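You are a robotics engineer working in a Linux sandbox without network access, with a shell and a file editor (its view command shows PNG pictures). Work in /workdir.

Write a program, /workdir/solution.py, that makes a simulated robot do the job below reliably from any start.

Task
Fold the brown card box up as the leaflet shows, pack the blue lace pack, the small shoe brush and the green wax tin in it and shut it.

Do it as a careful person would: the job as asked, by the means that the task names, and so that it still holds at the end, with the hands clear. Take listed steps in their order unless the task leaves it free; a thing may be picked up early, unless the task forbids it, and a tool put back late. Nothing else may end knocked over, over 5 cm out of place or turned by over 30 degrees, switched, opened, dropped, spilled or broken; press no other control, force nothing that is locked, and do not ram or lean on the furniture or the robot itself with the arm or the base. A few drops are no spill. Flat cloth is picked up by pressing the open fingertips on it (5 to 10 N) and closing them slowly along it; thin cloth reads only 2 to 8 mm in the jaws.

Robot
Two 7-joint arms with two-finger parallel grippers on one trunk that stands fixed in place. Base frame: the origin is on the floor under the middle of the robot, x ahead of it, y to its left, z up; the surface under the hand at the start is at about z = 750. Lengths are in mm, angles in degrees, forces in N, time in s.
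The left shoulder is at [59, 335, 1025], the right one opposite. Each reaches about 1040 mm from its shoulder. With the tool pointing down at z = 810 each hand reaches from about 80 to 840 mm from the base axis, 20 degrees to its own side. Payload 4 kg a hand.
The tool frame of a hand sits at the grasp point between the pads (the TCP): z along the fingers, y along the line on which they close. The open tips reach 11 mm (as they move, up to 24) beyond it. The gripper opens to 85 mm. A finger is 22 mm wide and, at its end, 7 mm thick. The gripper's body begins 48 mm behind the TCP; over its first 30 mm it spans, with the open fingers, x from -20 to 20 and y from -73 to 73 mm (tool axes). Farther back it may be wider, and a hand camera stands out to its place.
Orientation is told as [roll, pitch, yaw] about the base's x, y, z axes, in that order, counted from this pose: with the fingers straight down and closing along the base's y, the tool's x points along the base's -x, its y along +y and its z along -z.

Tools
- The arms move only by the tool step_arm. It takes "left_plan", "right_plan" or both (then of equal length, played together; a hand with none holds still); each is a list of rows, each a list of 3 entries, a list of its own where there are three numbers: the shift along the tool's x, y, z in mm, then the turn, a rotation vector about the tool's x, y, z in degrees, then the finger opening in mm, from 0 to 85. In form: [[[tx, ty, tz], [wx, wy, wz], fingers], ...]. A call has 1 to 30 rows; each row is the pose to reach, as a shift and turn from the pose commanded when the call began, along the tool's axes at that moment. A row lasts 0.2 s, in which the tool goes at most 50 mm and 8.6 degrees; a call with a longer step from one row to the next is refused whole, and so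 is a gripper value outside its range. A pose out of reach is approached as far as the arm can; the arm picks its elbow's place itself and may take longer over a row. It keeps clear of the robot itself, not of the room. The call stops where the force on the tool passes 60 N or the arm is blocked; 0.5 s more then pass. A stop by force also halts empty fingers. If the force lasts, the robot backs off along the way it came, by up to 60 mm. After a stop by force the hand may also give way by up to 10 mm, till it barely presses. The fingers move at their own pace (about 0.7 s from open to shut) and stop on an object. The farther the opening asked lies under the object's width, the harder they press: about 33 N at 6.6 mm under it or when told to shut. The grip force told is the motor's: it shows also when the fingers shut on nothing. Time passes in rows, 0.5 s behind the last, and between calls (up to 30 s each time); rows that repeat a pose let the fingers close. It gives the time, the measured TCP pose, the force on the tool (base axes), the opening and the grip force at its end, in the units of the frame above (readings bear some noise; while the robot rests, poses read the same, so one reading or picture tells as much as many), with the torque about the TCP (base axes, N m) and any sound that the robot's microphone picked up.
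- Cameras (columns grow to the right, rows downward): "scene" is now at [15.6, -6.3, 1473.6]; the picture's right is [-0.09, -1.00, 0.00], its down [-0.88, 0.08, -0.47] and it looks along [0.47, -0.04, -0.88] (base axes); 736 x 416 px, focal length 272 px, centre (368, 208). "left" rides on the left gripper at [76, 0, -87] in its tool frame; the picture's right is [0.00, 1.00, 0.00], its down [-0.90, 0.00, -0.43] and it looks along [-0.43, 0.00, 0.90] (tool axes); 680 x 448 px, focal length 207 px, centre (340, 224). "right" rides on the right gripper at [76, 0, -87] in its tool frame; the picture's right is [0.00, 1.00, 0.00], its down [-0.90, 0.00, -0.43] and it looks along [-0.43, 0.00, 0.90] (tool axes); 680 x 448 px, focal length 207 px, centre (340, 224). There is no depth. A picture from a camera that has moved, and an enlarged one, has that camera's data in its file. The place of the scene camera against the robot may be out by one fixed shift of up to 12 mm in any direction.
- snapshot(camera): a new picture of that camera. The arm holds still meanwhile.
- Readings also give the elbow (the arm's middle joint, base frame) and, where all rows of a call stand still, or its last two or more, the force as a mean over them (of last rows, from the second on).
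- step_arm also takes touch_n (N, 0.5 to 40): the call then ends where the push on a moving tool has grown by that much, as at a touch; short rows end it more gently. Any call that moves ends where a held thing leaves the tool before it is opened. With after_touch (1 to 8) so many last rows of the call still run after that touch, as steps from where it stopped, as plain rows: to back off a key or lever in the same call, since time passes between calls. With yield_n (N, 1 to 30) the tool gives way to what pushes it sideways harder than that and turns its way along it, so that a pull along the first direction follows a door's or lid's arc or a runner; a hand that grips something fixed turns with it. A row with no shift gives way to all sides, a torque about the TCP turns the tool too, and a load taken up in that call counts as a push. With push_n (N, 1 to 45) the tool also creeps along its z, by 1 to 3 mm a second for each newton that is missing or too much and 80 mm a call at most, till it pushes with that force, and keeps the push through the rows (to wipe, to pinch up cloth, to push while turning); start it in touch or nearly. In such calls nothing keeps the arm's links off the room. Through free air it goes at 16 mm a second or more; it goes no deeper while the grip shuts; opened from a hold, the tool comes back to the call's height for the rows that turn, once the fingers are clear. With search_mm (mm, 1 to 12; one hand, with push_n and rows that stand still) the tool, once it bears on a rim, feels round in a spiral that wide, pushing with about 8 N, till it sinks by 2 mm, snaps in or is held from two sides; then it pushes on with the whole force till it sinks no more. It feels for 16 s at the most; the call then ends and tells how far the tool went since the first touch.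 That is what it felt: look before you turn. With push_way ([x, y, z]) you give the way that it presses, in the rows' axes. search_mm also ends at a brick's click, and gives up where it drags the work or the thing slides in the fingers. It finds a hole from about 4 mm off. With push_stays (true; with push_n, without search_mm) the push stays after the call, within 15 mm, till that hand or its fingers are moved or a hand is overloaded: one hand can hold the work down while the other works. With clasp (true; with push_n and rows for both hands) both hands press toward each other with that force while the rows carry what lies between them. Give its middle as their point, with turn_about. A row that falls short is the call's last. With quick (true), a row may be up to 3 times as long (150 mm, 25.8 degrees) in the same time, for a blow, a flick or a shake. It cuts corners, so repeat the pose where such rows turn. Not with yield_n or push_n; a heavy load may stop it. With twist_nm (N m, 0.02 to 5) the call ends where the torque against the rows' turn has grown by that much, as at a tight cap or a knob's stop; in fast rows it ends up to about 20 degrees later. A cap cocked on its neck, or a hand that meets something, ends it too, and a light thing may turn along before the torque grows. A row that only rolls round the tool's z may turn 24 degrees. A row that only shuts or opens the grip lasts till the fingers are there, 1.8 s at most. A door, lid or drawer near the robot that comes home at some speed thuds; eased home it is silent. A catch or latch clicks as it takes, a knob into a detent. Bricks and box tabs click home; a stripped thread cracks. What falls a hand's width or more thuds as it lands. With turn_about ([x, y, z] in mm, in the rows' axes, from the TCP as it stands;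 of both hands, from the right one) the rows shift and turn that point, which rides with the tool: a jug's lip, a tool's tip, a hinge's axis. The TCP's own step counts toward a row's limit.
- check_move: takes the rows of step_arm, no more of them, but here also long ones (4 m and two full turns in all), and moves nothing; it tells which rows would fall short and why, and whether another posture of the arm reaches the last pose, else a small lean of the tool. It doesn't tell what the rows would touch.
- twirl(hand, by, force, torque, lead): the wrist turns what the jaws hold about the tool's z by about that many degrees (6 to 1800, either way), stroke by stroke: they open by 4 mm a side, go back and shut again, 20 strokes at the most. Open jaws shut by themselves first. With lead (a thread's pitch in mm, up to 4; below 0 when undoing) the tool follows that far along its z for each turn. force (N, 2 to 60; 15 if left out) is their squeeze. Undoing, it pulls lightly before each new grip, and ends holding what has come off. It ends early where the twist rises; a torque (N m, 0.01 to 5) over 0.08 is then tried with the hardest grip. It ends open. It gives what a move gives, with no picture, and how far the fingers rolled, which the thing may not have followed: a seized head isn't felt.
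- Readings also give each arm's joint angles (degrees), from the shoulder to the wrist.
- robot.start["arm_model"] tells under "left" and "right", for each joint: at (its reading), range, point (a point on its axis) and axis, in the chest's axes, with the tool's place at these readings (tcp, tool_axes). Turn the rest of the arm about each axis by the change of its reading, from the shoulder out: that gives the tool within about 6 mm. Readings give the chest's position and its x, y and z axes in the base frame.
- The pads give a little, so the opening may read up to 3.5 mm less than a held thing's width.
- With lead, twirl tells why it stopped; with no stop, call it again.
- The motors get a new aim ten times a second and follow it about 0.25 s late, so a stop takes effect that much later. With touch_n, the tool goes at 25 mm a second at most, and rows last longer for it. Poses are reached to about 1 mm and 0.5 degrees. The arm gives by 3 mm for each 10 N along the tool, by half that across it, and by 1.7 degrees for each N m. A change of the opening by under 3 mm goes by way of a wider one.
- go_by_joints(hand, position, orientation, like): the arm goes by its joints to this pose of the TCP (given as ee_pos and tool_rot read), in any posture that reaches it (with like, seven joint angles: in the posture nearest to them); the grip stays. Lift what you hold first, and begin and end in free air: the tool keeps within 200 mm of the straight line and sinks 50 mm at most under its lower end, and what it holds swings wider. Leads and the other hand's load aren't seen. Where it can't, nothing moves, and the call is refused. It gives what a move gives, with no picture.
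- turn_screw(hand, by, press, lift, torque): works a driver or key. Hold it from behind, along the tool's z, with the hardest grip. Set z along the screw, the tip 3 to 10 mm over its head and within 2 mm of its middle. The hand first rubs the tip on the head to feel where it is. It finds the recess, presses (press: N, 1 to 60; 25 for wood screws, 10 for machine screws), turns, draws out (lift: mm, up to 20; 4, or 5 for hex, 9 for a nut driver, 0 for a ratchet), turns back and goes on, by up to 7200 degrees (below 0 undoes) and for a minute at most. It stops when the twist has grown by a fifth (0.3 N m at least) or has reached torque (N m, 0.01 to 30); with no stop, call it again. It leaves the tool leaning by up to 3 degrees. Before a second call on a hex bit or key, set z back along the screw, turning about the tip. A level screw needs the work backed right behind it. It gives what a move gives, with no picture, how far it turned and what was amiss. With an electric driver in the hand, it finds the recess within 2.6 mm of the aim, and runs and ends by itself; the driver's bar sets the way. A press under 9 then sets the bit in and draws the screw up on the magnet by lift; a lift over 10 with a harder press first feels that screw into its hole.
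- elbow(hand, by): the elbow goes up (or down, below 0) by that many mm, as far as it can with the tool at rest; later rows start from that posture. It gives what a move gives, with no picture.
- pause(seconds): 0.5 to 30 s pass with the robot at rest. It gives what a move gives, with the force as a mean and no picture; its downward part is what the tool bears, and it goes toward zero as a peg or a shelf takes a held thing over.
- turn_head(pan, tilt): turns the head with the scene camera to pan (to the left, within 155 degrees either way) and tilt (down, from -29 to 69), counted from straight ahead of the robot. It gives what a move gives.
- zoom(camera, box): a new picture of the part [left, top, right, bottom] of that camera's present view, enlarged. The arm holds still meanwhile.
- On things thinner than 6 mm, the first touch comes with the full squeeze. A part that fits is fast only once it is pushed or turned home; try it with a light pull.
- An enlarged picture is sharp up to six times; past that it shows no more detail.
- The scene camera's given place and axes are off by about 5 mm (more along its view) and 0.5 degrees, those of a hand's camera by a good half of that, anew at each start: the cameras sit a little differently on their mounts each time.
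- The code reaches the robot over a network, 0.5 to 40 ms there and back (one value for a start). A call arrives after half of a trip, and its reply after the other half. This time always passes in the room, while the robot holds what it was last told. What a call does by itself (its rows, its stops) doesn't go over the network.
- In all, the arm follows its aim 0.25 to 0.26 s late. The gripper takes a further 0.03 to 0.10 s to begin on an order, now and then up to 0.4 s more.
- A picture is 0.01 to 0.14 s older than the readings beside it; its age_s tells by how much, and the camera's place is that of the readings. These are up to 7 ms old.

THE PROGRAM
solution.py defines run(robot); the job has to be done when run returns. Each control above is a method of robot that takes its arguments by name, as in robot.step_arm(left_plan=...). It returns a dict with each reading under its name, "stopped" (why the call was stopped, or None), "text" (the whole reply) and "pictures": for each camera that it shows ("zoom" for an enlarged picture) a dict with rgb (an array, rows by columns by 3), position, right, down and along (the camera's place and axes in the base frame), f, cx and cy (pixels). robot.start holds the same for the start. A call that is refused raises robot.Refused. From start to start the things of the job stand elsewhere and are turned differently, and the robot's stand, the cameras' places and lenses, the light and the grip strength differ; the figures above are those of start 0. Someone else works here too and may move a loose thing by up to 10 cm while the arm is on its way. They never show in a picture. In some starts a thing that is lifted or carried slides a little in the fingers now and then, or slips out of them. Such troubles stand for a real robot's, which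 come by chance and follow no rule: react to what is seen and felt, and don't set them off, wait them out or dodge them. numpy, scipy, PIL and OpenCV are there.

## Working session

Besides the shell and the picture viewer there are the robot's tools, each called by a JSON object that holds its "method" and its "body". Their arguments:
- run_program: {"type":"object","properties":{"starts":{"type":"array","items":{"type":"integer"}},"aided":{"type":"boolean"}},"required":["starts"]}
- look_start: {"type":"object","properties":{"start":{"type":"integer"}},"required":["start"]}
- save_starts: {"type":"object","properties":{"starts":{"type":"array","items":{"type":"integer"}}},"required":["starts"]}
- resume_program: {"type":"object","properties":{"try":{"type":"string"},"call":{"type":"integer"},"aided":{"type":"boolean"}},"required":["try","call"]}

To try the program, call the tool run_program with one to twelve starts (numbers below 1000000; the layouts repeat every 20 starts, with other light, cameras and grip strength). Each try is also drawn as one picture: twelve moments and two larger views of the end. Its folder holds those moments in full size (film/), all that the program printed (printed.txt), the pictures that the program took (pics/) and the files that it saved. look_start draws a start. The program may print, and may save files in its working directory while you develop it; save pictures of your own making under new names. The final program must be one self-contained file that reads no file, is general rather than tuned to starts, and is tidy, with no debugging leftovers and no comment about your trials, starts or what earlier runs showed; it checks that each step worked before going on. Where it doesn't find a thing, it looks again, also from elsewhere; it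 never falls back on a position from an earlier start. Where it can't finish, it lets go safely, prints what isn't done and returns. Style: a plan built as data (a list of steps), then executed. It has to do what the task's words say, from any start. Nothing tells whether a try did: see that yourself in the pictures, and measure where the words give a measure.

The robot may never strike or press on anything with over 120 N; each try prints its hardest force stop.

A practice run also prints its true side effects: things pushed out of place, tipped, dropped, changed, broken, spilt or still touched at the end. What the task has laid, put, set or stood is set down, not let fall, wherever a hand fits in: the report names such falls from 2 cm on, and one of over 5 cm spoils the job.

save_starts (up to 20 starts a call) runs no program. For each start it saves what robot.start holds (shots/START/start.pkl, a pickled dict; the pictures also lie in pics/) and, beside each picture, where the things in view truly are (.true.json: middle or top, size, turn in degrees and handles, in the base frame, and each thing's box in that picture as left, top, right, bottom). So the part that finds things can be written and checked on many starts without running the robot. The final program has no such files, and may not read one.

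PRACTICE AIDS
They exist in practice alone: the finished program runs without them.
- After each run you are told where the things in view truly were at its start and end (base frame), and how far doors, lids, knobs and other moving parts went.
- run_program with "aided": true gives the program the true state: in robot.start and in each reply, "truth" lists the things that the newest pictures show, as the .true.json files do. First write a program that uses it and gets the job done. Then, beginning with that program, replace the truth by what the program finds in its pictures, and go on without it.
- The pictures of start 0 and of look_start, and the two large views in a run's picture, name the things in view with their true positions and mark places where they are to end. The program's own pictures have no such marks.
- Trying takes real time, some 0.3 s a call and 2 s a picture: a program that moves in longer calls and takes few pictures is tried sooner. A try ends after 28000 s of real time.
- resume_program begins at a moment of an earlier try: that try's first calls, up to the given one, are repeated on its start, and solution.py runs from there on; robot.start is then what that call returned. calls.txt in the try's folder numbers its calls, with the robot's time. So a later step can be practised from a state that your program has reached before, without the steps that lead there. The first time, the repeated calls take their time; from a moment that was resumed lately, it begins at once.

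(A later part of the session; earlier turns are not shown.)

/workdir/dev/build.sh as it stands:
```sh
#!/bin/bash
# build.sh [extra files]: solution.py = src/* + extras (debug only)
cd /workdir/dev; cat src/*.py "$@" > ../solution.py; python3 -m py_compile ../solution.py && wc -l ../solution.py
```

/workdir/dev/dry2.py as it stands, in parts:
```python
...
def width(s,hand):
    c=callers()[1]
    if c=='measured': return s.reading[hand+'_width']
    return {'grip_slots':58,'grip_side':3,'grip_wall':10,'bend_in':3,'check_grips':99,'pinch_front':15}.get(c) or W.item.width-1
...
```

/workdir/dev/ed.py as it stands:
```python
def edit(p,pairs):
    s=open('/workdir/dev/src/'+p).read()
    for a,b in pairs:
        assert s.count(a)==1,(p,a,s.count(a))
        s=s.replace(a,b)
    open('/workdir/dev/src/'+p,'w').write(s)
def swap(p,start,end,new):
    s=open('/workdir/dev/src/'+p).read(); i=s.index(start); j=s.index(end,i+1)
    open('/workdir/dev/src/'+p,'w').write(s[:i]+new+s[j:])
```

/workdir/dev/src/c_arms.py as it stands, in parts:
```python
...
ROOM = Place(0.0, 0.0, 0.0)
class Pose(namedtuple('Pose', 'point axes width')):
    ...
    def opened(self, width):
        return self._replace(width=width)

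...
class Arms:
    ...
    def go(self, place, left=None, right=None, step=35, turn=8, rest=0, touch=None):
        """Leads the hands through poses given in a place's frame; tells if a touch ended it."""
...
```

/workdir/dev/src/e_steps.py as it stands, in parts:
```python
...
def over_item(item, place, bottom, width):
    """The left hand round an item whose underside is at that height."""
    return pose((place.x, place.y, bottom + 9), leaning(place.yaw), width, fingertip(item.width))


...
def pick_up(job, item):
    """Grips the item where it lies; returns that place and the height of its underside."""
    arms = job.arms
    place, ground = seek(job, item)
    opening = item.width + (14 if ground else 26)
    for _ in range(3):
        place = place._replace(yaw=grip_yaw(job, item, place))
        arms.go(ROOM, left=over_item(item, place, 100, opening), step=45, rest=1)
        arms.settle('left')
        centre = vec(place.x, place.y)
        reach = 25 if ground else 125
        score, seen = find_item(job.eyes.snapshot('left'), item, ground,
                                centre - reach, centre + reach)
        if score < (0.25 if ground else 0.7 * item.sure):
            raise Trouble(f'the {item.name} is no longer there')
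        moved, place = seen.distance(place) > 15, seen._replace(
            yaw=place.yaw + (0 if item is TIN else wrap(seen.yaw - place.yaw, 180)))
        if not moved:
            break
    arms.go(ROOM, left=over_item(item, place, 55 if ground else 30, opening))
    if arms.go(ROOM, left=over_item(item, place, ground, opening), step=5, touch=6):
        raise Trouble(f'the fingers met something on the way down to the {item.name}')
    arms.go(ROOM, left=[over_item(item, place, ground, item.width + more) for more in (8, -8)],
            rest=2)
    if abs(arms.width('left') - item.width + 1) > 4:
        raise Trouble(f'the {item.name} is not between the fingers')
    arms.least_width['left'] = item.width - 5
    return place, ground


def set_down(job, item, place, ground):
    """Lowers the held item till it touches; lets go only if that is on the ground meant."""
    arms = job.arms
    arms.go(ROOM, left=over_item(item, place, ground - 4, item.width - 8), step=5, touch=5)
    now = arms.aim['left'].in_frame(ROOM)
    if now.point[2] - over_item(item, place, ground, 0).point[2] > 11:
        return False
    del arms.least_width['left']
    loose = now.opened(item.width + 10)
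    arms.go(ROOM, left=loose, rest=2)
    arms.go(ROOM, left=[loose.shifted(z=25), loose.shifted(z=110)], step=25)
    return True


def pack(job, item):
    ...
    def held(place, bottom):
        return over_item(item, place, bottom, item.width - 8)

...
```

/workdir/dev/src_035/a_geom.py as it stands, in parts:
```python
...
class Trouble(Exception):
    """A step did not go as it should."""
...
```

```bash
cd /workdir/dev; python3 - <<'E'
exec(open('/workdir/dev/ed.py').read())
edit('e_steps.py',[
("""    arms.go(ROOM, left=[over_item(item, place, ground, item.width + more) for more in (8, -8)],
            rest=2)
    if abs(arms.width('left') - item.width + 1) > 4:
        raise Trouble(f'the {item.name} is not between the fingers')
    arms.least_width['left'] = item.width - 5
""","""    arms.go(ROOM, left=[over_item(item, place, ground, width) for width in (item.width + 8, 0)],
            rest=2)
    if all(abs(arms.width('left') - size + 1) > 4 for size in (item.width, item.height)):
        raise Trouble(f'the {item.name} is not between the fingers')
    arms.least_width['left'] = arms.width('left') - 5
"""),
("ground - 4, item.width - 8), step=5","ground - 4, 0), step=5"),
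("now.opened(item.width + 10)","now.opened(arms.width('left') + 10)"),
("return over_item(item, place, bottom, item.width - 8)","return over_item(item, place, bottom, 0)"),
])
E
./build.sh; sed -n 1,200p dry2.py
```

```text
1779 ../solution.py
"dry run of the whole program with stubbed vision: python3 dry2.py [-v] layouts..."
import sys,os,inspect,glob; sys.path.insert(0,'/workdir/dev')
exec(open('/workdir/dev/tv.py').read())
for f in sorted(glob.glob('/workdir/dev/src/[c-z]*.py')): exec(open(f).read())
import mock as M
VERB='-v' in sys.argv
FOOT={0:(655,-2),3:(640,0),5:(690,0),9:(660,0),10:(575,0),12:(745,0),14:(620,0),15:(640,0),19:(568,0)}
def callers():
    f=sys._getframe(1); o=[]
    while f: o.append(f.f_code.co_name); f=f.f_back
    return o
class W: pass
def width(s,hand):
    c=callers()[1]
    if c=='measured': return s.reading[hand+'_width']
    return {'grip_slots':58,'grip_side':3,'grip_wall':10,'bend_in':3,'check_grips':99,'pinch_front':15}.get(c) or W.item.width-1
Arms.width=width
Arms.force=lambda s,hand: vec(0,0,20*(callers()[1] in('press_floor','shut')))
Eyes.snapshot=lambda s,n:None; Eyes.face_table=lambda s:None; Eyes.zoom_on_box=lambda s,*a:None; Eyes.zoom=lambda s,*a:None
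def fit_box(views,place,angles,*a,**k): return Fit(1,place,angles)
def leaflet_foot(v): return W.foot
def find_blank(job): return W.box
def find_item(v,item,ground,low,high): return (1,W.items[item]) if item in W.items else (0,Place(0,0,0))
def look(job,r=None):
    for k in r or ():
        job.folds[k]=(47 if W.step.startswith('raise') else 82) if 'side' in k else (-38 if 'near' in k else -12) if 'ear' in k and W.step.startswith('stand') else 85 if 'ear' in k else 88 if 'wing' in k else {'back wall':39,'flap':53,'lid':90}[k]
        if k=='back wall': job.folds['lid']=3
Job.look=look
Job.see_packed=lambda job,*its:{i:i.spot for i in its if i not in W.items}
_lf=press_tabs
def press_tabs(job): _lf(job); job.arms.clicks=2
_pu=pick_up
def pick_up(job,item):
    W.item=item; r=_pu(job,item); W.items.pop(item); return r
def panel_points(folds):
    out=[]
    for name,(axes,shift) in fold_up(folds).items():
        o=PANELS[name].outline.astype('f4'); lo,hi=o.min(0),o.max(0)
        if name not in PP: PP[name]=at_height(np.array([(a,b) for a in np.linspace(lo[0],hi[0],int((hi[0]-lo[0])/6)+2) for b in np.linspace(lo[1],hi[1],int((hi[1]-lo[1])/6)+2) if cv2.pointPolygonTest(o,(float(a),float(b)),True)>-.5]),1.5)
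        out.append(PP[name]@axes.T+shift)
    return np.vstack(out)
PP={}
class Mk(M.Mock):
    key=None
    def check(s):
        M.Mock.check(s); job=s.job; c=callers()
        for h in s.arm:
            p,R=s.pose[h]; C=p+M.hand(s.w[h])@R.T; H=h[0].upper()
            L=W.leaf.from_base(C); k=(np.abs(L[:,1])<225)&(L[:,2]<280)
            if k.any(): s.note('leaf',((0.73*L[k,2]-L[k,0])*0.81).min())
            k=C[:,1]<-715
            if k.any(): s.note('shoe',C[k,2].min()-860)
            for it,pl in W.items.items():
                if it is W.item and 'pick_up' in c: continue
                q=np.abs(pl.from_base(C)-(0,0,10))-(it.length/2,it.width/2,11)
                s.note('item',np.linalg.norm(np.maximum(q,0),axis=1).min())
            if job.box and h in s.moving and h not in job.holds and (set(c)&{'hover','park','swing','seek','packed','pack'}) and 'release' not in c and not (set(c)&{'grip_slots','press_floor','raise_side'} and 'hover' in c):
                key=tuple(job.folds.values())
                if key!=s.key: s.key=key; s.tree=M.cKDTree(panel_points(job.folds))
                d=s.tree.query(job.box.from_base(C),distance_upper_bound=60)[0].min()-1.5
                if W.step.split()[0] in('pack',) or 'hover' in c or 'swing' in c: s.note('box',min(d,99))
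    def step_arm(s,left_plan=None,right_plan=None,**kw):
        s.moving=[h for h,p in (('left',left_plan),('right',right_plan)) if p]; assert len(left_plan or right_plan)<=30
        assert all(0<=r[2]<=85 for p in (left_plan,right_plan) if p for r in p)
        return M.Mock.step_arm(s,left_plan,right_plan)
    def go_by_joints(s,hand,**k): s.moving=[hand]; return M.Mock.go_by_joints(s,hand,**k)
LIM={'hh':12,'arm':25,'mast':20,'tab':4,'Lj':3,'Rj':3,'Lreach':-1,'Rreach':-1,'leaf':10,'wall':0,'item':4,'box':4,'shoe':10}
for n in [int(a) for a in sys.argv[1:] if a!='-v']:
    T=truth(n); W.box=truebox(n); W.items={i:Place(*T[i.name]['centre'][:2],T[i.name]['yaw']*(i is not TIN)) for i in ITEMS}; W.item=None
    if 'leaflet' in T: L=T['leaflet']; W.leaf=Place(*Place(*L['centre'][:2],L['yaw']+90).to_base((-97,0,0))[:2],L['yaw']+90)
    else: W.leaf=Place(FOOT[n][0],-130,FOOT[n][1])
    F=W.leaf.to_base([(0,y,0) for y in (-210,210)]); ys=np.arange(-360,280,4.)
    W.foot=np.column_stack([np.interp(ys,F[:,1],F[:,0],835,835),ys])
    m=Mk(n); job=m.job=Job(m); out=[]
    for step in make_plan():
        W.step=step.name; step.act(job,*step.arguments)
        if step.check: step.check(job,*step.arguments)
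        bad={k:v for k,v in m.worst.items() if v<LIM[k]}
        if VERB: print('%-28s t=%3.0f %4.0f %4.0f'%(step.name[:28],m.t,*job.box[:2]),' '.join('%s=%.0f'%kv for kv in m.worst.items() if kv[1]<LIM[kv[0]]+(25 if 'reach' not in kv[0] else 0)),[np.degrees(a.q).round().astype(int).tolist() for a in m.arm.values()] if bad else '')
        elif bad: out.append(step.name.replace('the ','')[:22]+':'+','.join('%s=%.0f'%kv for kv in bad.items()))
        m.worst={}
    print(n,'foot %.0f t=%.0f'%(W.foot[:,0].min(),m.t),' | '.join(out),flush=True)
```

```bash
cd /workdir/dev; sed -i "s/'pinch_front':15/'finish_roll':15/; s/in('press_floor','shut')/in('press_floor','bring_lid_over')/" dry2.py; (python3 dry2.py 0 1 2 3 4 5 6 7 8 9 > /tmp/o1 2>&1 & python3 dry2.py 10 11 12 13 14 15 16 17 18 19 > /tmp/o2 2>&1; wait); cat /tmp/o1 /tmp/o2 | sed -E 's/pack [a-z ]+:box=-?[0-9]+( \| )?//g'; ./build.sh debug.py
```

```text
Traceback (most recent call last):
  File "/workdir/dev/dry2.py", line 77, in <module>
    if step.check: step.check(job,*step.arguments)
                   ~~~~~~~~~~^^^^^^^^^^^^^^^^^^^^^
  File "<string>", line 566, in wing_in
  File "<string>", line 118, in expect
Trouble: the near wing stands at only 85 degrees
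Traceback (most recent call last):
  File "/workdir/dev/dry2.py", line 77, in <module>
    if step.check: step.check(job,*step.arguments)
                   ~~~~~~~~~~^^^^^^^^^^^^^^^^^^^^^
  File "<string>", line 566, in wing_in
  File "<string>", line 118, in expect
Trouble: the near wing stands at only 85 degrees
1861 ../solution.py
```

```bash
cd /workdir/dev; sed -i "s/job.folds\[k\]=(47 if/job.folds[k]=95 if 'wing' in k else (47 if/" dry2.py; (python3 dry2.py 0 1 2 3 4 5 6 7 8 9 > /tmp/o1 2>&1 & python3 dry2.py 10 11 12 13 14 15 16 17 18 19 > /tmp/o2 2>&1; wait); cat /tmp/o1 /tmp/o2 | sed -E 's/pack [a-z ]+:box=-?[0-9]+( \| )?//g'; ./build.sh debug.py
```

```text
Traceback (most recent call last):
  File "/workdir/dev/dry2.py", line 77, in <module>
    if step.check: step.check(job,*step.arguments)
                   ~~~~~~~~~~^^^^^^^^^^^^^^^^^^^^^
  File "<string>", line 795, in stays_shut
Trouble: the lid stands open
Traceback (most recent call last):
  File "/workdir/dev/dry2.py", line 77, in <module>
    if step.check: step.check(job,*step.arguments)
                   ~~~~~~~~~~^^^^^^^^^^^^^^^^^^^^^
  File "<string>", line 795, in stays_shut
Trouble: the lid stands open
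1861 ../solution.py
```

```bash
cd /workdir/dev; sed -i "s/        if k=='back wall': job.folds\['lid'\]=3/        if k=='lid': job.folds['back wall']=90/" dry2.py; (python3 dry2.py 0 1 2 3 4 5 6 7 8 9 > /tmp/o1 2>&1 & python3 dry2.py 10 11 12 13 14 15 16 17 18 19 > /tmp/o2 2>&1; wait); cat /tmp/o1 /tmp/o2 | sed -E 's/pack [a-z ]+:box=-?[0-9]+( \| )?//g'; ./build.sh debug.py
```

```text
0 foot 648 t=409 
1 foot 635 t=411 
2 foot 688 t=411 raise near side:mast=-8 | 
3 foot 640 t=420 
4 foot 581 t=414 
5 foot 690 t=410 
6 foot 579 t=416 fold back ears in:wall=-2 | 
7 foot 581 t=418 
8 foot 596 t=415 
9 foot 660 t=409 
10 foot 575 t=414 find blank and things:wall=-50 | stand sides upright:wall=-12 | fold front ears in:wall=-35 | fold back ears in:wall=-38 | pack green wax tin:wall=-15,box=1 | shut lid:wall=-25
11 foot 574 t=413 raise near side:mast=20 | 
12 foot 745 t=409 raise near side:mast=9 | fold near wing in:arm=25 | 
13 foot 650 t=412 raise far side:Lj=0 | 
14 foot 620 t=411 raise near side:mast=12 | fold near wing in:arm=25 | 
15 foot 640 t=414 
16 foot 647 t=409 
17 foot 585 t=412 
18 foot 629 t=411 raise far side:Lj=1 | raise near side:mast=13 | fold near wing in:arm=23 | 
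19 foot 568 t=418 find blank and things:wall=-26 | raise far side:Lj=1 | raise near side:mast=13 | 
1861 ../solution.py
```

{"method": "run_program", "body": {"starts": [152,153,154,155,156,157,158,159,160,164,167,170], "aided": true}}

```text
start 152: the program ran to its end; ended at 645 s after 363 calls; force stops 0; side effects: none; picture: runs/037_start152/film.png
truly, at the start (base frame, mm): brown card box middle [523.0, -67.0, 751.0], turned -172.0 degrees; blue lace pack middle [353.0, 296.0, 759.0], turned 119.0 degrees; brown card box inside top [523.0, -69.0, 753.0], turned -172.0 degrees; small shoe brush middle [410.0, 142.0, 760.0], turned -7.0 degrees; green wax tin middle [518.0, 276.0, 760.0], turned 62.0 degrees; brown card box back wall middle [537.0, -167.0, 751.0], turned to -0.0 degrees (shut 90.0, open 0.0); brown card box right back ear middle [428.0, -183.0, 751.0], turned to 0.0 degrees (shut 90.0, open 0.0); brown card box lid middle [551.0, -261.0, 751.0], turned to 0.0 degrees (shut 90.0, open 0.0); brown card box right lid wing middle [453.0, -279.0, 751.0], turned to 0.0 degrees (shut 90.0, open 0.0); brown card box left back ear middle [647.0, -150.0, 751.0], turned to 0.0 degrees (shut 90.0, open 0.0); brown card box right side middle [413.0, -83.0, 751.0], turned to 0.0 degrees (shut 90.0, open 0.0); brown card box left lid wing middle [651.0, -250.0, 751.0], turned to 0.0 degrees (shut 90.0, open 0.0); brown card box left side middle [632.0, -51.0, 751.0], turned to 0.0 degrees (shut 90.0, open 0.0); leaflet middle [767.0, -98.0, 883.0], turned -82.0 degrees; brown card box lid flap middle [565.0, -351.0, 751.0], turned to 0.0 degrees (shut 90.0, open 0.0); brown card box front wall middle [508.0, 33.0, 751.0],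 turned to -0.0 degrees (shut 90.0, open 0.0)
truly, at the end (base frame, mm): brown card box middle [432.0, -73.0, 751.0], turned -180.0 degrees; blue lace pack middle [407.0, -51.0, 762.0], turned -180.0 degrees; brown card box inside top [432.0, -74.0, 753.0], turned -180.0 degrees; small shoe brush middle [409.0, -105.0, 763.0], turned 1.0 degrees; green wax tin middle [474.0, -70.0, 763.0], turned 66.0 degrees; brown card box wall top middle [431.0, 1.0, 800.0], turned to 84.3 degrees (shut 90.0, open 0.0); brown card box lid flap middle [432.0, -7.0, 783.0], turned to 87.8 degrees (shut 90.0, open 0.0); brown card box front wall middle [431.0, 4.0, 776.0], turned to 89.4 degrees (shut 90.0, open 0.0); brown card box inner wall middle [432.0, -3.0, 777.0], turned to 94.8 degrees (shut 90.0, open 0.0); brown card box right front ear middle [374.0, 1.0, 775.0], turned to 89.6 degrees (shut 90.0, open 0.0); brown card box lid middle [432.0, -80.0, 801.0], turned to 91.6 degrees (shut 90.0, open 0.0); brown card box right lid wing middle [350.0, -77.0, 783.0], turned to 91.1 degrees (shut 90.0, open 0.0); brown card box left lid wing middle [514.0, -76.0, 783.0], turned to 90.5 degrees (shut 90.0, open 0.0); brown card box right side middle [345.0, -73.0, 776.0], turned to 90.1 degrees (shut 90.0, open 0.0); brown card box left side middle [519.0, -72.0, 776.0], turned to 89.1 degrees (shut 90.0, open 0.0); brown card box back wall middle [432.0, -150.0, 776.0], turned to 87.3 degrees (shut 90.0, open 0.0)
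truly, parts that move: brown card box back wall turns from 90 (shut) to 0 (open) degrees: -0 at the start, -0.7 to 90.5 on the way, 87.3 at the end; brown card box right back ear turns from 90 (shut) to 0 (open) degrees: 0 at the start, -64.8 to 161.9 on the way, 89.4 at the end; brown card box lid turns from 90 (shut) to 0 (open) degrees: 0 at the start, -0.3 to 91.6 on the way, 91.6 at the end; brown card box right lid wing turns from 90 (shut) to 0 (open) degrees: 0 at the start, -0.1 to 172 on the way, 91.1 at the end; brown card box left back ear turns from 90 (shut) to 0 (open) degrees: 0 at the start, -27.9 to 152.5 on the way, 89.4 at the end; brown card box right side turns from 90 (shut) to 0 (open) degrees: 0 at the start, 0 to 156.6 on the way, 90.1 at the end; brown card box left lid wing turns from 90 (shut) to 0 (open) degrees: 0 at the start, -0.1 to 172 on the way, 90.5 at the end; brown card box left side turns from 90 (shut) to 0 (open) degrees: 0 at the start, 0 to 146.7 on the way, 89.1 at the end
Trying to fold the front ears in: the card is caught.
Trying to fold the front ears in: the near front ear stands at only 4 degrees.
Trying to fold the front ears in: the card is caught.
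Trying to fold the front ears in: the near front ear stands at only 4 degrees.
Trying to fold the front ears in: the card is caught.
Trying to fold the front ears in: the near front ear stands at only 16 degrees.
Trying to pack the small shoe brush: the left hand lost its hold.
Trying to pack the small shoe brush: the small shoe brush does not lie in its place in the box.
Trying to pack the small shoe brush: the fingers met something on the way down to the small shoe brush.
Trying to pack the small shoe brush: the small shoe brush does not lie in its place in the box.
Trying to pack the green wax tin: the green wax tin is not between the fingers.
Trying to pack the green wax tin: the green wax tin does not lie in its place in the box.
The box is folded, packed and shut.

start 153: the program ran to its end; ended at 574 s after 309 calls; force stops 0; side effects: none; picture: runs/037_start153/film.png
truly, at the start (base frame, mm): brown card box middle [457.0, -134.0, 751.0], turned 134.0 degrees; blue lace pack middle [392.0, 86.0, 759.0], turned -172.0 degrees; brown card box inside top [455.0, -135.0, 753.0], turned 134.0 degrees; small shoe brush middle [427.0, 232.0, 760.0], turned -120.0 degrees; green wax tin middle [520.0, 91.0, 760.0], turned -97.0 degrees; brown card box left side middle [534.0, -213.0, 751.0], turned to 0.0 degrees (shut 90.0, open 0.0); brown card box left back ear middle [462.0, -283.0, 751.0], turned to 0.0 degrees (shut 90.0, open 0.0); brown card box left front ear middle [607.0, -142.0, 751.0], turned to -0.0 degrees (shut 90.0, open 0.0); brown card box back wall middle [385.0, -205.0, 751.0], turned to 0.0 degrees (shut 90.0, open 0.0); brown card box front wall middle [529.0, -64.0, 751.0], turned to -0.0 degrees (shut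 90.0, open 0.0); brown card box wall top middle [548.0, -45.0, 751.0], turned to 0.0 degrees (shut 90.0, open 0.0); leaflet middle [755.0, -187.0, 883.0], turned -94.0 degrees; brown card box inner wall middle [567.0, -26.0, 751.0], turned to 0.0 degrees (shut 90.0, open 0.0); brown card box right side middle [379.0, -55.0, 751.0], turned to -0.0 degrees (shut 90.0, open 0.0); brown card box left lid wing middle [384.0, -345.0, 751.0], turned to 0.0 degrees (shut 90.0, open 0.0); brown card box lid middle [316.0, -272.0, 751.0], turned to 0.0 degrees (shut 90.0, open 0.0)
truly, at the end (base frame, mm): brown card box middle [431.0, -78.0, 751.0], turned -179.0 degrees; blue lace pack middle [406.0, -53.0, 762.0], turned -179.0 degrees; brown card box inside top [431.0, -79.0, 753.0], turned -179.0 degrees; small shoe brush middle [407.0, -112.0, 763.0], turned -179.0 degrees; green wax tin middle [474.0, -78.0, 763.0], turned -97.0 degrees; brown card box lid flap middle [431.0, -14.0, 819.0], turned to 89.0 degrees (shut 90.0, open 0.0); brown card box wall top middle [431.0, -4.0, 800.0], turned to 87.1 degrees (shut 90.0, open 0.0); brown card box front wall middle [430.0, -1.0, 776.0], turned to 89.4 degrees (shut 90.0, open 0.0); brown card box inner wall middle [431.0, -8.0, 776.0], turned to 92.1 degrees (shut 90.0, open 0.0); brown card box right front ear middle [373.0, -5.0, 776.0], turned to 89.6 degrees (shut 90.0, open 0.0); brown card box lid middle [431.0, -89.0, 819.0], turned to 78.6 degrees (shut 90.0, open 0.0); brown card box right lid wing middle [353.0, -82.0, 802.0], turned to 100.7 degrees (shut 90.0, open 0.0); brown card box left lid wing middle [513.0, -80.0, 802.0], turned to 91.1 degrees (shut 90.0, open 0.0); brown card box right side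 middle [345.0, -79.0, 776.0], turned to 89.9 degrees (shut 90.0, open 0.0); brown card box left side middle [518.0, -77.0, 776.0], turned to 89.0 degrees (shut 90.0, open 0.0); brown card box back wall middle [432.0, -156.0, 776.0], turned to 85.8 degrees (shut 90.0, open 0.0)
truly, parts that move: brown card box left side turns from 90 (shut) to 0 (open) degrees: 0 at the start, 0 to 146.7 on the way, 89 at the end; brown card box left back ear turns from 90 (shut) to 0 (open) degrees: 0 at the start, -27.9 to 156.1 on the way, 89.3 at the end; brown card box left front ear turns from 90 (shut) to 0 (open) degrees: -0 at the start, -27.9 to 156 on the way, 89.6 at the end; brown card box back wall turns from 90 (shut) to 0 (open) degrees: 0 at the start, -0.8 to 90.5 on the way, 85.8 at the end; brown card box front wall turns from 90 (shut) to 0 (open) degrees: -0 at the start, -0 to 90.6 on the way, 89.4 at the end; brown card box wall top turns from 90 (shut) to 0 (open) degrees: 0 at the start, 0 to 96.9 on the way, 87.1 at the end; brown card box inner wall turns from 90 (shut) to 0 (open) degrees: 0 at the start, 0 to 107.8 on the way, 92.1 at the end; brown card box right side turns from 90 (shut) to 0 (open) degrees: -0 at the start, -0 to 156 on the way, 89.9 at the end
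Trying to fold the near wing in: the near wing stands at only 84 degrees.
Trying to shut the lid: the card is caught.
Trying to shut the lid: the lid stands open.
Trying to shut the lid: the card is caught.
Trying to shut the lid: the lid stands open.
Trying to shut the lid: the card is caught.
Trying to shut the lid: the lid stands open.
Trying to shut the lid: the card is caught.
Trying to shut the lid: the lid stands open.
Not done: shut the lid.

start 154: the program ran to its end; ended at 559 s after 300 calls; force stops 0; side effects: none; picture: runs/037_start154/film.png
truly, at the start (base frame, mm): brown card box middle [423.0, -54.0, 751.0], turned -166.0 degrees; blue lace pack middle [461.0, 252.0, 759.0], turned 20.0 degrees; brown card box inside top [423.0, -56.0, 753.0], turned -166.0 degrees; small shoe brush middle [485.0, 340.0, 760.0], turned 137.0 degrees; green wax tin middle [588.0, 132.0, 760.0], turned 80.0 degrees; brown card box back wall middle [448.0, -152.0, 751.0], turned to -0.0 degrees (shut 90.0, open 0.0); brown card box left side middle [530.0, -27.0, 751.0], turned to 0.0 degrees (shut 90.0, open 0.0); brown card box left back ear middle [555.0, -124.0, 751.0], turned to 0.0 degrees (shut 90.0, open 0.0); brown card box front wall middle [398.0, 43.0, 751.0], turned to -0.0 degrees (shut 90.0, open 0.0); brown card box right side middle [316.0, -82.0, 751.0], turned to 0.0 degrees (shut 90.0, open 0.0); brown card box right back ear middle [341.0, -179.0, 751.0], turned to 0.0 degrees (shut 90.0, open 0.0); brown card box left front ear middle [504.0, 72.0, 751.0], turned to -0.0 degrees (shut 90.0, open 0.0); brown card box wall top middle [391.0, 70.0, 751.0], turned to -0.0 degrees (shut 90.0, open 0.0); brown card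 box lid middle [471.0, -245.0, 751.0], turned to 0.0 degrees (shut 90.0, open 0.0); brown card box left lid wing middle [569.0, -223.0, 751.0], turned to 0.0 degrees (shut 90.0, open 0.0); brown card box inner wall middle [384.0, 96.0, 751.0], turned to 0.0 degrees (shut 90.0, open 0.0)
truly, at the end (base frame, mm): brown card box middle [432.0, -69.0, 751.0], turned -180.0 degrees; blue lace pack middle [410.0, -44.0, 762.0], turned 1.0 degrees; brown card box inside top [432.0, -70.0, 753.0], turned -180.0 degrees; small shoe brush middle [408.0, -100.0, 763.0], turned -179.0 degrees; green wax tin middle [476.0, -66.0, 763.0], turned 81.0 degrees; brown card box wall top middle [432.0, 5.0, 800.0], turned to 86.3 degrees (shut 90.0, open 0.0); brown card box front wall middle [432.0, 8.0, 776.0], turned to 89.4 degrees (shut 90.0, open 0.0); brown card box lid flap middle [432.0, -3.0, 781.0], turned to 87.2 degrees (shut 90.0, open 0.0); brown card box inner wall middle [432.0, 1.0, 776.0], turned to 92.8 degrees (shut 90.0, open 0.0); brown card box lid middle [432.0, -76.0, 800.0], turned to 92.4 degrees (shut 90.0, open 0.0); brown card box left lid wing middle [514.0, -72.0, 782.0], turned to 91.6 degrees (shut 90.0, open 0.0); brown card box right lid wing middle [350.0, -73.0, 782.0], turned to 88.9 degrees (shut 90.0, open 0.0); brown card box right side middle [346.0, -69.0, 776.0], turned to 90.2 degrees (shut 90.0, open 0.0); brown card box left side middle [519.0, -68.0, 776.0], turned to 89.2 degrees (shut 90.0, open 0.0); brown card box back wall middle [433.0, -146.0, 776.0], turned to 87.3 degrees (shut 90.0, open 0.0); brown card box left back ear middle [492.0, -142.0, 776.0], turned to 89.4 degrees (shut 90.0, open 0.0)
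truly, parts that move: brown card box back wall turns from 90 (shut) to 0 (open) degrees: -0 at the start, -0.1 to 90.5 on the way, 87.3 at the end; brown card box left side turns from 90 (shut) to 0 (open) degrees: 0 at the start, 0 to 147.1 on the way, 89.2 at the end; brown card box left back ear turns from 90 (shut) to 0 (open) degrees: 0 at the start, -29 to 157 on the way, 89.4 at the end; brown card box front wall turns from 90 (shut) to 0 (open) degrees: -0 at the start, -0 to 90.6 on the way, 89.4 at the end; brown card box right side turns from 90 (shut) to 0 (open) degrees: 0 at the start, 0 to 156.3 on the way, 90.2 at the end; brown card box right back ear turns from 90 (shut) to 0 (open) degrees: 0 at the start, -63.9 to 157.8 on the way, 89.4 at the end; brown card box left front ear turns from 90 (shut) to 0 (open) degrees: -0 at the start, -29.1 to 151.4 on the way, 89.6 at the end; brown card box wall top turns from 90 (shut) to 0 (open) degrees: -0 at the start, -0 to 97 on the way, 86.3 at the end
Trying to fold the far wing in: the far wing stands at only 86 degrees.
Trying to fold the far wing in: step_arm was refused: row 1 steps farther than a row can; nothing moved.
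Trying to fold the far wing in: the far wing stands at only 66 degrees.
The box is folded, packed and shut.

start 155: the program ran to its end; ended at 509 s after 270 calls; force stops 0; side effects: none; picture: runs/037_start155/film.png
truly, at the start (base frame, mm): brown card box middle [425.0, -106.0, 751.0], turned 154.0 degrees; blue lace pack middle [421.0, 231.0, 759.0], turned -81.0 degrees; brown card box inside top [424.0, -107.0, 753.0], turned 154.0 degrees; small shoe brush middle [489.0, 143.0, 760.0], turned 90.0 degrees; green wax tin middle [605.0, 138.0, 760.0], turned 0.0 degrees; brown card box inner wall middle [492.0, 34.0, 751.0], turned to 0.0 degrees (shut 90.0, open 0.0); brown card box left side middle [525.0, -153.0, 751.0], turned to 0.0 degrees (shut 90.0, open 0.0); brown card box back wall middle [382.0, -197.0, 751.0], turned to 0.0 degrees (shut 90.0, open 0.0); brown card box front wall middle [469.0, -15.0, 751.0], turned to -0.0 degrees (shut 90.0, open 0.0); brown card box wall top middle [480.0, 10.0, 751.0], turned to 0.0 degrees (shut 90.0, open 0.0); brown card box right side middle [325.0, -58.0, 751.0], turned to -0.0 degrees (shut 90.0, open 0.0); brown card box right front ear middle [370.0, 34.0, 751.0], turned to -0.0 degrees (shut 90.0, open 0.0); brown card box left back ear middle [482.0, -244.0, 751.0], turned to 0.0 degrees (shut 90.0, open 0.0); brown card box left front ear middle [569.0, -61.0, 751.0], turned to -0.0 degrees (shut 90.0, open 0.0); brown card box right back ear middle [282.0, -148.0, 751.0], turned to 0.0 degrees (shut 90.0, open 0.0); brown card box lid middle [341.0, -283.0, 751.0], turned to 0.0 degrees (shut 90.0, open 0.0)
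truly, at the end (base frame, mm): brown card box middle [432.0, -66.0, 751.0], turned -180.0 degrees; green wax tin middle [474.0, -64.0, 763.0], turned 0.0 degrees; brown card box wall top middle [431.0, 8.0, 800.0], turned to 85.4 degrees (shut 90.0, open 0.0); brown card box front wall middle [431.0, 11.0, 776.0], turned to 89.4 degrees (shut 90.0, open 0.0); brown card box lid flap middle [431.0, -1.0, 779.0], turned to 86.8 degrees (shut 90.0, open 0.0); brown card box inner wall middle [431.0, 4.0, 776.0], turned to 93.7 degrees (shut 90.0, open 0.0); brown card box lid middle [432.0, -73.0, 799.0], turned to 92.8 degrees (shut 90.0, open 0.0); brown card box left lid wing middle [512.0, -70.0, 781.0], turned to 93.6 degrees (shut 90.0, open 0.0); brown card box right lid wing middle [350.0, -70.0, 781.0], turned to 89.8 degrees (shut 90.0, open 0.0); brown card box left side middle [518.0, -65.0, 776.0], turned to 89.2 degrees (shut 90.0, open 0.0); brown card box right side middle [345.0, -66.0, 776.0], turned to 89.6 degrees (shut 90.0, open 0.0); brown card box back wall middle [432.0, -143.0, 776.0], turned to 87.4 degrees (shut 90.0, open 0.0); brown card box left back ear middle [492.0, -139.0, 776.0], turned to 89.4 degrees (shut 90.0, open 0.0); leaflet middle [773.0, -177.0, 883.0], turned -79.0 degrees
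truly, parts that move: brown card box inner wall turns from 90 (shut) to 0 (open) degrees: 0 at the start, 0 to 109.6 on the way, 93.7 at the end; brown card box left side turns from 90 (shut) to 0 (open) degrees: 0 at the start, 0 to 149.3 on the way, 89.2 at the end; brown card box back wall turns from 90 (shut) to 0 (open) degrees: 0 at the start, -1 to 90.5 on the way, 87.4 at the end; brown card box front wall turns from 90 (shut) to 0 (open) degrees: -0 at the start, -0 to 90.7 on the way, 89.4 at the end; brown card box wall top turns from 90 (shut) to 0 (open) degrees: 0 at the start, 0 to 96.1 on the way, 85.4 at the end; brown card box right side turns from 90 (shut) to 0 (open) degrees: -0 at the start, -0 to 153.3 on the way, 89.6 at the end; brown card box right front ear turns from 90 (shut) to 0 (open) degrees: -0 at the start, -53.8 to 162.5 on the way, 89.6 at the end; brown card box left back ear turns from 90 (shut) to 0 (open) degrees: 0 at the start, -38.3 to 155.7 on the way, 89.4 at the end
Trying to fold the front ears in: the card is caught.
Trying to fold the front ears in: the near front ear stands at only 24 degrees.
The box is folded, packed and shut.

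start 156: the program ran to its end; ended at 540 s after 287 calls; force stops 0; side effects: none; picture: runs/037_start156/film.png
truly, at the start (base frame, mm): brown card box middle [436.0, -103.0, 751.0], turned 150.0 degrees; blue lace pack middle [352.0, 171.0, 759.0], turned -145.0 degrees; brown card box inside top [435.0, -104.0, 753.0], turned 150.0 degrees; small shoe brush middle [557.0, 254.0, 760.0], turned -159.0 degrees; green wax tin middle [468.0, 154.0, 760.0], turned 162.0 degrees; brown card box left side middle [532.0, -159.0, 751.0], turned to 0.0 degrees (shut 90.0, open 0.0); brown card box left back ear middle [481.0, -245.0, 751.0], turned to 0.0 degrees (shut 90.0, open 0.0); brown card box left front ear middle [583.0, -70.0, 751.0], turned to -0.0 degrees (shut 90.0, open 0.0); brown card box back wall middle [385.0, -190.0, 751.0], turned to 0.0 degrees (shut 90.0, open 0.0); brown card box front wall middle [487.0, -16.0, 751.0], turned to -0.0 degrees (shut 90.0, open 0.0); leaflet middle [762.0, -209.0, 883.0], turned -85.0 degrees; brown card box wall top middle [501.0, 8.0, 751.0], turned to 0.0 degrees (shut 90.0, open 0.0); brown card box left lid wing middle [422.0, -326.0, 751.0], turned to 0.0 degrees (shut 90.0, open 0.0); brown card box inner wall middle [515.0, 31.0, 751.0], turned to 0.0 degrees (shut 90.0, open 0.0); brown card box lid middle [337.0, -272.0, 751.0], turned to 0.0 degrees (shut 90.0, open 0.0); brown card box right side middle [341.0, -47.0, 751.0], turned to -0.0 degrees (shut 90.0, open 0.0)
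truly, at the end (base frame, mm): brown card box middle [431.0, -64.0, 751.0], turned 180.0 degrees; blue lace pack middle [407.0, -37.0, 762.0], turned 180.0 degrees; brown card box inside top [431.0, -65.0, 753.0], turned 180.0 degrees; small shoe brush middle [410.0, -95.0, 763.0], turned 180.0 degrees; green wax tin middle [475.0, -59.0, 763.0], turned 162.0 degrees; brown card box wall top middle [431.0, 10.0, 800.0], turned to 84.9 degrees (shut 90.0, open 0.0); brown card box front wall middle [431.0, 13.0, 776.0], turned to 89.4 degrees (shut 90.0, open 0.0); brown card box lid flap middle [431.0, 2.0, 782.0], turned to 87.7 degrees (shut 90.0, open 0.0); brown card box inner wall middle [431.0, 6.0, 776.0], turned to 94.2 degrees (shut 90.0, open 0.0); brown card box lid middle [431.0, -71.0, 801.0], turned to 91.8 degrees (shut 90.0, open 0.0); brown card box left lid wing middle [513.0, -68.0, 782.0], turned to 90.1 degrees (shut 90.0, open 0.0); brown card box right lid wing middle [349.0, -67.0, 782.0], turned to 90.3 degrees (shut 90.0, open 0.0); brown card box left side middle [518.0, -64.0, 776.0], turned to 89.1 degrees (shut 90.0, open 0.0); brown card box right side middle [344.0, -63.0, 776.0], turned to 89.8 degrees (shut 90.0, open 0.0); brown card box back wall middle [431.0, -141.0, 776.0], turned to 87.3 degrees (shut 90.0, open 0.0); brown card box left back ear middle [491.0, -137.0, 776.0], turned to 89.4 degrees (shut 90.0, open 0.0)
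truly, parts that move: brown card box left side turns from 90 (shut) to 0 (open) degrees: 0 at the start, 0 to 147.6 on the way, 89.1 at the end; brown card box left back ear turns from 90 (shut) to 0 (open) degrees: 0 at the start, -31.3 to 156.8 on the way, 89.4 at the end; brown card box left front ear turns from 90 (shut) to 0 (open) degrees: -0 at the start, -31.3 to 157.1 on the way, 89.6 at the end; brown card box back wall turns from 90 (shut) to 0 (open) degrees: 0 at the start, -0.9 to 90.5 on the way, 87.3 at the end; brown card box front wall turns from 90 (shut) to 0 (open) degrees: -0 at the start, -0 to 90.7 on the way, 89.4 at the end; brown card box wall top turns from 90 (shut) to 0 (open) degrees: 0 at the start, 0 to 96.9 on the way, 84.9 at the end; brown card box left lid wing turns from 90 (shut) to 0 (open) degrees: 0 at the start, 0 to 172 on the way, 90.1 at the end; brown card box inner wall turns from 90 (shut) to 0 (open) degrees: 0 at the start, 0 to 108.9 on the way, 94.2 at the end
Trying to fold the front ears in: the card is caught.
Trying to fold the front ears in: the near front ear stands at only 18 degrees.
Trying to fold the near wing in: the near wing stands at only 80 degrees.
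The box is folded, packed and shut.

start 157: the program ran to its end; ended at 547 s after 301 calls; force stops 0; side effects: none; picture: runs/037_start157/film.png
truly, at the start (base frame, mm): brown card box middle [443.0, -96.0, 751.0], turned 157.0 degrees; blue lace pack middle [426.0, 358.0, 759.0], turned -126.0 degrees; brown card box inside top [442.0, -97.0, 753.0], turned 157.0 degrees; small shoe brush middle [385.0, 159.0, 760.0], turned -179.0 degrees; green wax tin middle [581.0, 169.0, 760.0], turned 143.0 degrees; brown card box left side middle [545.0, -139.0, 751.0], turned to 0.0 degrees (shut 90.0, open 0.0); leaflet middle [716.0, -145.0, 883.0], turned -100.0 degrees; brown card box left front ear middle [585.0, -44.0, 751.0], turned to -0.0 degrees (shut 90.0, open 0.0); brown card box left back ear middle [506.0, -231.0, 751.0], turned to 0.0 degrees (shut 90.0, open 0.0); brown card box front wall middle [482.0, -3.0, 751.0], turned to -0.0 degrees (shut 90.0, open 0.0); brown card box back wall middle [404.0, -189.0, 751.0], turned to -0.0 degrees (shut 90.0, open 0.0); brown card box wall top middle [493.0, 22.0, 751.0], turned to -0.0 degrees (shut 90.0, open 0.0); brown card box inner wall middle [503.0, 47.0, 751.0], turned to 0.0 degrees (shut 90.0, open 0.0); brown card box right side middle [341.0, -53.0, 751.0], turned to -0.0 degrees (shut 90.0, open 0.0); brown card box left lid wing middle [458.0, -318.0, 751.0], turned to 0.0 degrees (shut 90.0, open 0.0); brown card box right front ear middle [381.0, 42.0, 751.0], turned to -0.0 degrees (shut 90.0, open 0.0)
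truly, at the end (base frame, mm): brown card box middle [438.0, -67.0, 751.0], turned -180.0 degrees; blue lace pack middle [413.0, -45.0, 762.0], turned 179.0 degrees; brown card box inside top [438.0, -69.0, 753.0], turned -180.0 degrees; small shoe brush middle [411.0, -98.0, 763.0], turned -180.0 degrees; green wax tin middle [479.0, -67.0, 763.0], turned 138.0 degrees; brown card box wall top middle [437.0, 6.0, 800.0], turned to 86.8 degrees (shut 90.0, open 0.0); brown card box front wall middle [437.0, 10.0, 776.0], turned to 89.4 degrees (shut 90.0, open 0.0); brown card box lid flap middle [437.0, -2.0, 782.0], turned to 87.7 degrees (shut 90.0, open 0.0); brown card box inner wall middle [437.0, 2.0, 776.0], turned to 92.4 degrees (shut 90.0, open 0.0); brown card box right front ear middle [380.0, 6.0, 776.0], turned to 89.6 degrees (shut 90.0, open 0.0); brown card box lid middle [438.0, -74.0, 801.0], turned to 91.8 degrees (shut 90.0, open 0.0); brown card box right lid wing middle [359.0, -72.0, 783.0], turned to 99.2 degrees (shut 90.0, open 0.0); brown card box left lid wing middle [519.0, -71.0, 782.0], turned to 91.1 degrees (shut 90.0, open 0.0); brown card box left side middle [525.0, -67.0, 776.0], turned to 89.2 degrees (shut 90.0, open 0.0); brown card box right side middle [351.0, -68.0, 776.0], turned to 90.0 degrees (shut 90.0, open 0.0); brown card box back wall middle [438.0, -145.0, 776.0], turned to 87.3 degrees (shut 90.0, open 0.0)
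truly, parts that move: brown card box left side turns from 90 (shut) to 0 (open) degrees: 0 at the start, 0 to 147.4 on the way, 89.2 at the end; brown card box left front ear turns from 90 (shut) to 0 (open) degrees: -0 at the start, -30.6 to 159 on the way, 89.6 at the end; brown card box left back ear turns from 90 (shut) to 0 (open) degrees: 0 at the start, -30.6 to 151.3 on the way, 89.4 at the end; brown card box front wall turns from 90 (shut) to 0 (open) degrees: -0 at the start, -0 to 90.6 on the way, 89.4 at the end; brown card box back wall turns from 90 (shut) to 0 (open) degrees: -0 at the start, -0.4 to 90.5 on the way, 87.3 at the end; brown card box wall top turns from 90 (shut) to 0 (open) degrees: -0 at the start, -0.1 to 97.4 on the way, 86.8 at the end; brown card box inner wall turns from 90 (shut) to 0 (open) degrees: 0 at the start, 0 to 109.1 on the way, 92.4 at the end; brown card box right side turns from 90 (shut) to 0 (open) degrees: -0 at the start, -0 to 157.3 on the way, 90 at the end
Trying to fold the front ears in: the card is caught.
Trying to fold the front ears in: the near front ear stands at only 4 degrees.
Trying to pack the green wax tin: the green wax tin is not between the fingers.
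Trying to pack the green wax tin: the green wax tin does not lie in its place in the box.
The box is folded, packed and shut.

start 158: the program ran to its end; ended at 519 s after 273 calls; force stops 0; side effects: none; picture: runs/037_start158/film.png
truly, at the start (base frame, mm): brown card box middle [424.0, -24.0, 751.0], turned 157.0 degrees; blue lace pack middle [472.0, 258.0, 759.0], turned -44.0 degrees; brown card box inside top [424.0, -26.0, 753.0], turned 157.0 degrees; small shoe brush middle [329.0, 232.0, 760.0], turned 139.0 degrees; green wax tin middle [624.0, 202.0, 760.0], turned -164.0 degrees; brown card box left side middle [527.0, -67.0, 751.0], turned to 0.0 degrees (shut 90.0, open 0.0); brown card box left back ear middle [488.0, -159.0, 751.0], turned to 0.0 degrees (shut 90.0, open 0.0); leaflet middle [747.0, -145.0, 883.0], turned -96.0 degrees; brown card box left front ear middle [566.0, 28.0, 751.0], turned to -0.0 degrees (shut 90.0, open 0.0); brown card box back wall middle [386.0, -117.0, 751.0], turned to 0.0 degrees (shut 90.0, open 0.0); brown card box left lid wing middle [441.0, -247.0, 751.0], turned to 0.0 degrees (shut 90.0, open 0.0); brown card box front wall middle [463.0, 69.0, 751.0], turned to -0.0 degrees (shut 90.0, open 0.0); brown card box lid middle [349.0, -205.0, 751.0], turned to 0.0 degrees (shut 90.0, open 0.0); brown card box wall top middle [474.0, 94.0, 751.0], turned to 0.0 degrees (shut 90.0, open 0.0); brown card box inner wall middle [484.0, 119.0, 751.0], turned to 0.0 degrees (shut 90.0, open 0.0); brown card box right side middle [322.0, 18.0, 751.0], turned to -0.0 degrees (shut 90.0, open 0.0)
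truly, at the end (base frame, mm): brown card box middle [430.0, -63.0, 751.0], turned -180.0 degrees; small shoe brush middle [408.0, -96.0, 763.0], turned 180.0 degrees; green wax tin middle [475.0, -63.0, 763.0], turned -164.0 degrees; brown card box wall top middle [429.0, 10.0, 800.0], turned to 85.6 degrees (shut 90.0, open 0.0); brown card box front wall middle [429.0, 13.0, 776.0], turned to 89.4 degrees (shut 90.0, open 0.0); brown card box lid flap middle [429.0, 2.0, 781.0], turned to 87.2 degrees (shut 90.0, open 0.0); brown card box inner wall middle [429.0, 6.0, 776.0], turned to 93.5 degrees (shut 90.0, open 0.0); brown card box lid middle [430.0, -71.0, 800.0], turned to 92.4 degrees (shut 90.0, open 0.0); brown card box right lid wing middle [349.0, -68.0, 782.0], turned to 95.3 degrees (shut 90.0, open 0.0); brown card box left side middle [517.0, -63.0, 776.0], turned to 89.2 degrees (shut 90.0, open 0.0); brown card box right side middle [343.0, -64.0, 776.0], turned to 89.7 degrees (shut 90.0, open 0.0); brown card box back wall middle [430.0, -141.0, 776.0], turned to 87.3 degrees (shut 90.0, open 0.0); brown card box left back ear middle [490.0, -137.0, 776.0], turned to 89.4 degrees (shut 90.0, open 0.0); brown card box right back ear middle [370.0, -137.0, 776.0], turned to 89.4 degrees (shut 90.0, open 0.0); leaflet middle [747.0, -145.0, 883.0], turned -96.0 degrees; brass lace tip middle [348.0, -685.0, 753.0], turned -90.0 degrees
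truly, parts that move: brown card box left side turns from 90 (shut) to 0 (open) degrees: 0 at the start, 0 to 150.4 on the way, 89.2 at the end; brown card box left back ear turns from 90 (shut) to 0 (open) degrees: 0 at the start, -43.6 to 157.8 on the way, 89.4 at the end; brown card box left front ear turns from 90 (shut) to 0 (open) degrees: -0 at the start, -41.1 to 153.6 on the way, 89.6 at the end; brown card box back wall turns from 90 (shut) to 0 (open) degrees: 0 at the start, -1 to 90.5 on the way, 87.3 at the end; brown card box left lid wing turns from 90 (shut) to 0 (open) degrees: 0 at the start, 0 to 172 on the way, 90.9 at the end; brown card box front wall turns from 90 (shut) to 0 (open) degrees: -0 at the start, -0 to 90.6 on the way, 89.4 at the end; brown card box lid turns from 90 (shut) to 0 (open) degrees: 0 at the start, -0.3 to 92.4 on the way, 92.4 at the end; brown card box wall top turns from 90 (shut) to 0 (open) degrees: 0 at the start, 0 to 97 on the way, 85.6 at the end
Trying to pack the small shoe brush: the small shoe brush is not between the fingers.
Trying to pack the small shoe brush: the small shoe brush does not lie in its place in the box.
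The box is folded, packed and shut.

start 159: the program ran to its end; ended at 537 s after 289 calls; force stops 0; side effects: none; picture: runs/037_start159/film.png
truly, at the start (base frame, mm): brown card box middle [345.0, 40.0, 751.0], turned -174.0 degrees; blue lace pack middle [588.0, 339.0, 759.0], turned 80.0 degrees; brown card box inside top [345.0, 39.0, 753.0], turned -174.0 degrees; small shoe brush middle [451.0, 329.0, 760.0], turned -86.0 degrees; green wax tin middle [347.0, 337.0, 760.0], turned 41.0 degrees; brown card box left side middle [455.0, 52.0, 751.0], turned to 0.0 degrees (shut 90.0, open 0.0); brown card box back wall middle [356.0, -60.0, 751.0], turned to -0.0 degrees (shut 90.0, open 0.0); brown card box left back ear middle [466.0, -47.0, 751.0], turned to 0.0 degrees (shut 90.0, open 0.0); brown card box front wall middle [334.0, 141.0, 751.0], turned to -0.0 degrees (shut 90.0, open 0.0); brown card box right side middle [235.0, 28.0, 751.0], turned to 0.0 degrees (shut 90.0, open 0.0); brown card box left front ear middle [444.0, 154.0, 751.0], turned to -0.0 degrees (shut 90.0, open 0.0); brown card box wall top middle [331.0, 168.0, 751.0], turned to -0.0 degrees (shut 90.0, open 0.0); brown card box right back ear middle [246.0, -71.0, 751.0], turned to 0.0 degrees (shut 90.0, open 0.0); brown card box inner wall middle [328.0, 195.0, 751.0], turned to 0.0 degrees (shut 90.0, open 0.0); brown card box lid middle [366.0, -155.0, 751.0], turned to 0.0 degrees (shut 90.0, open 0.0); brown card box right front ear middle [224.0, 130.0, 751.0], turned to -0.0 degrees (shut 90.0, open 0.0)
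truly, at the end (base frame, mm): brown card box middle [416.0, -64.0, 751.0], turned -180.0 degrees; blue lace pack middle [390.0, -36.0, 762.0], turned 0.0 degrees; small shoe brush middle [395.0, -96.0, 763.0], turned 0.0 degrees; green wax tin middle [463.0, -57.0, 763.0], turned 40.0 degrees; brown card box wall top middle [416.0, 10.0, 800.0], turned to 86.7 degrees (shut 90.0, open 0.0); brown card box front wall middle [416.0, 13.0, 776.0], turned to 89.4 degrees (shut 90.0, open 0.0); brown card box lid flap middle [416.0, 2.0, 782.0], turned to 87.5 degrees (shut 90.0, open 0.0); brown card box inner wall middle [416.0, 6.0, 776.0], turned to 92.5 degrees (shut 90.0, open 0.0); brown card box lid middle [416.0, -71.0, 800.0], turned to 92.0 degrees (shut 90.0, open 0.0); brown card box right lid wing middle [337.0, -68.0, 782.0], turned to 99.4 degrees (shut 90.0, open 0.0); brown card box left lid wing middle [498.0, -67.0, 782.0], turned to 90.5 degrees (shut 90.0, open 0.0); brown card box right side middle [329.0, -64.0, 776.0], turned to 89.8 degrees (shut 90.0, open 0.0); brown card box left side middle [503.0, -63.0, 776.0], turned to 89.2 degrees (shut 90.0, open 0.0); leaflet middle [666.0, -5.0, 883.0], turned -87.0 degrees; brown card box back wall middle [416.0, -141.0, 776.0], turned to 87.3 degrees (shut 90.0, open 0.0); brass lace tip middle [298.0, -585.0, 753.0], turned -90.0 degrees
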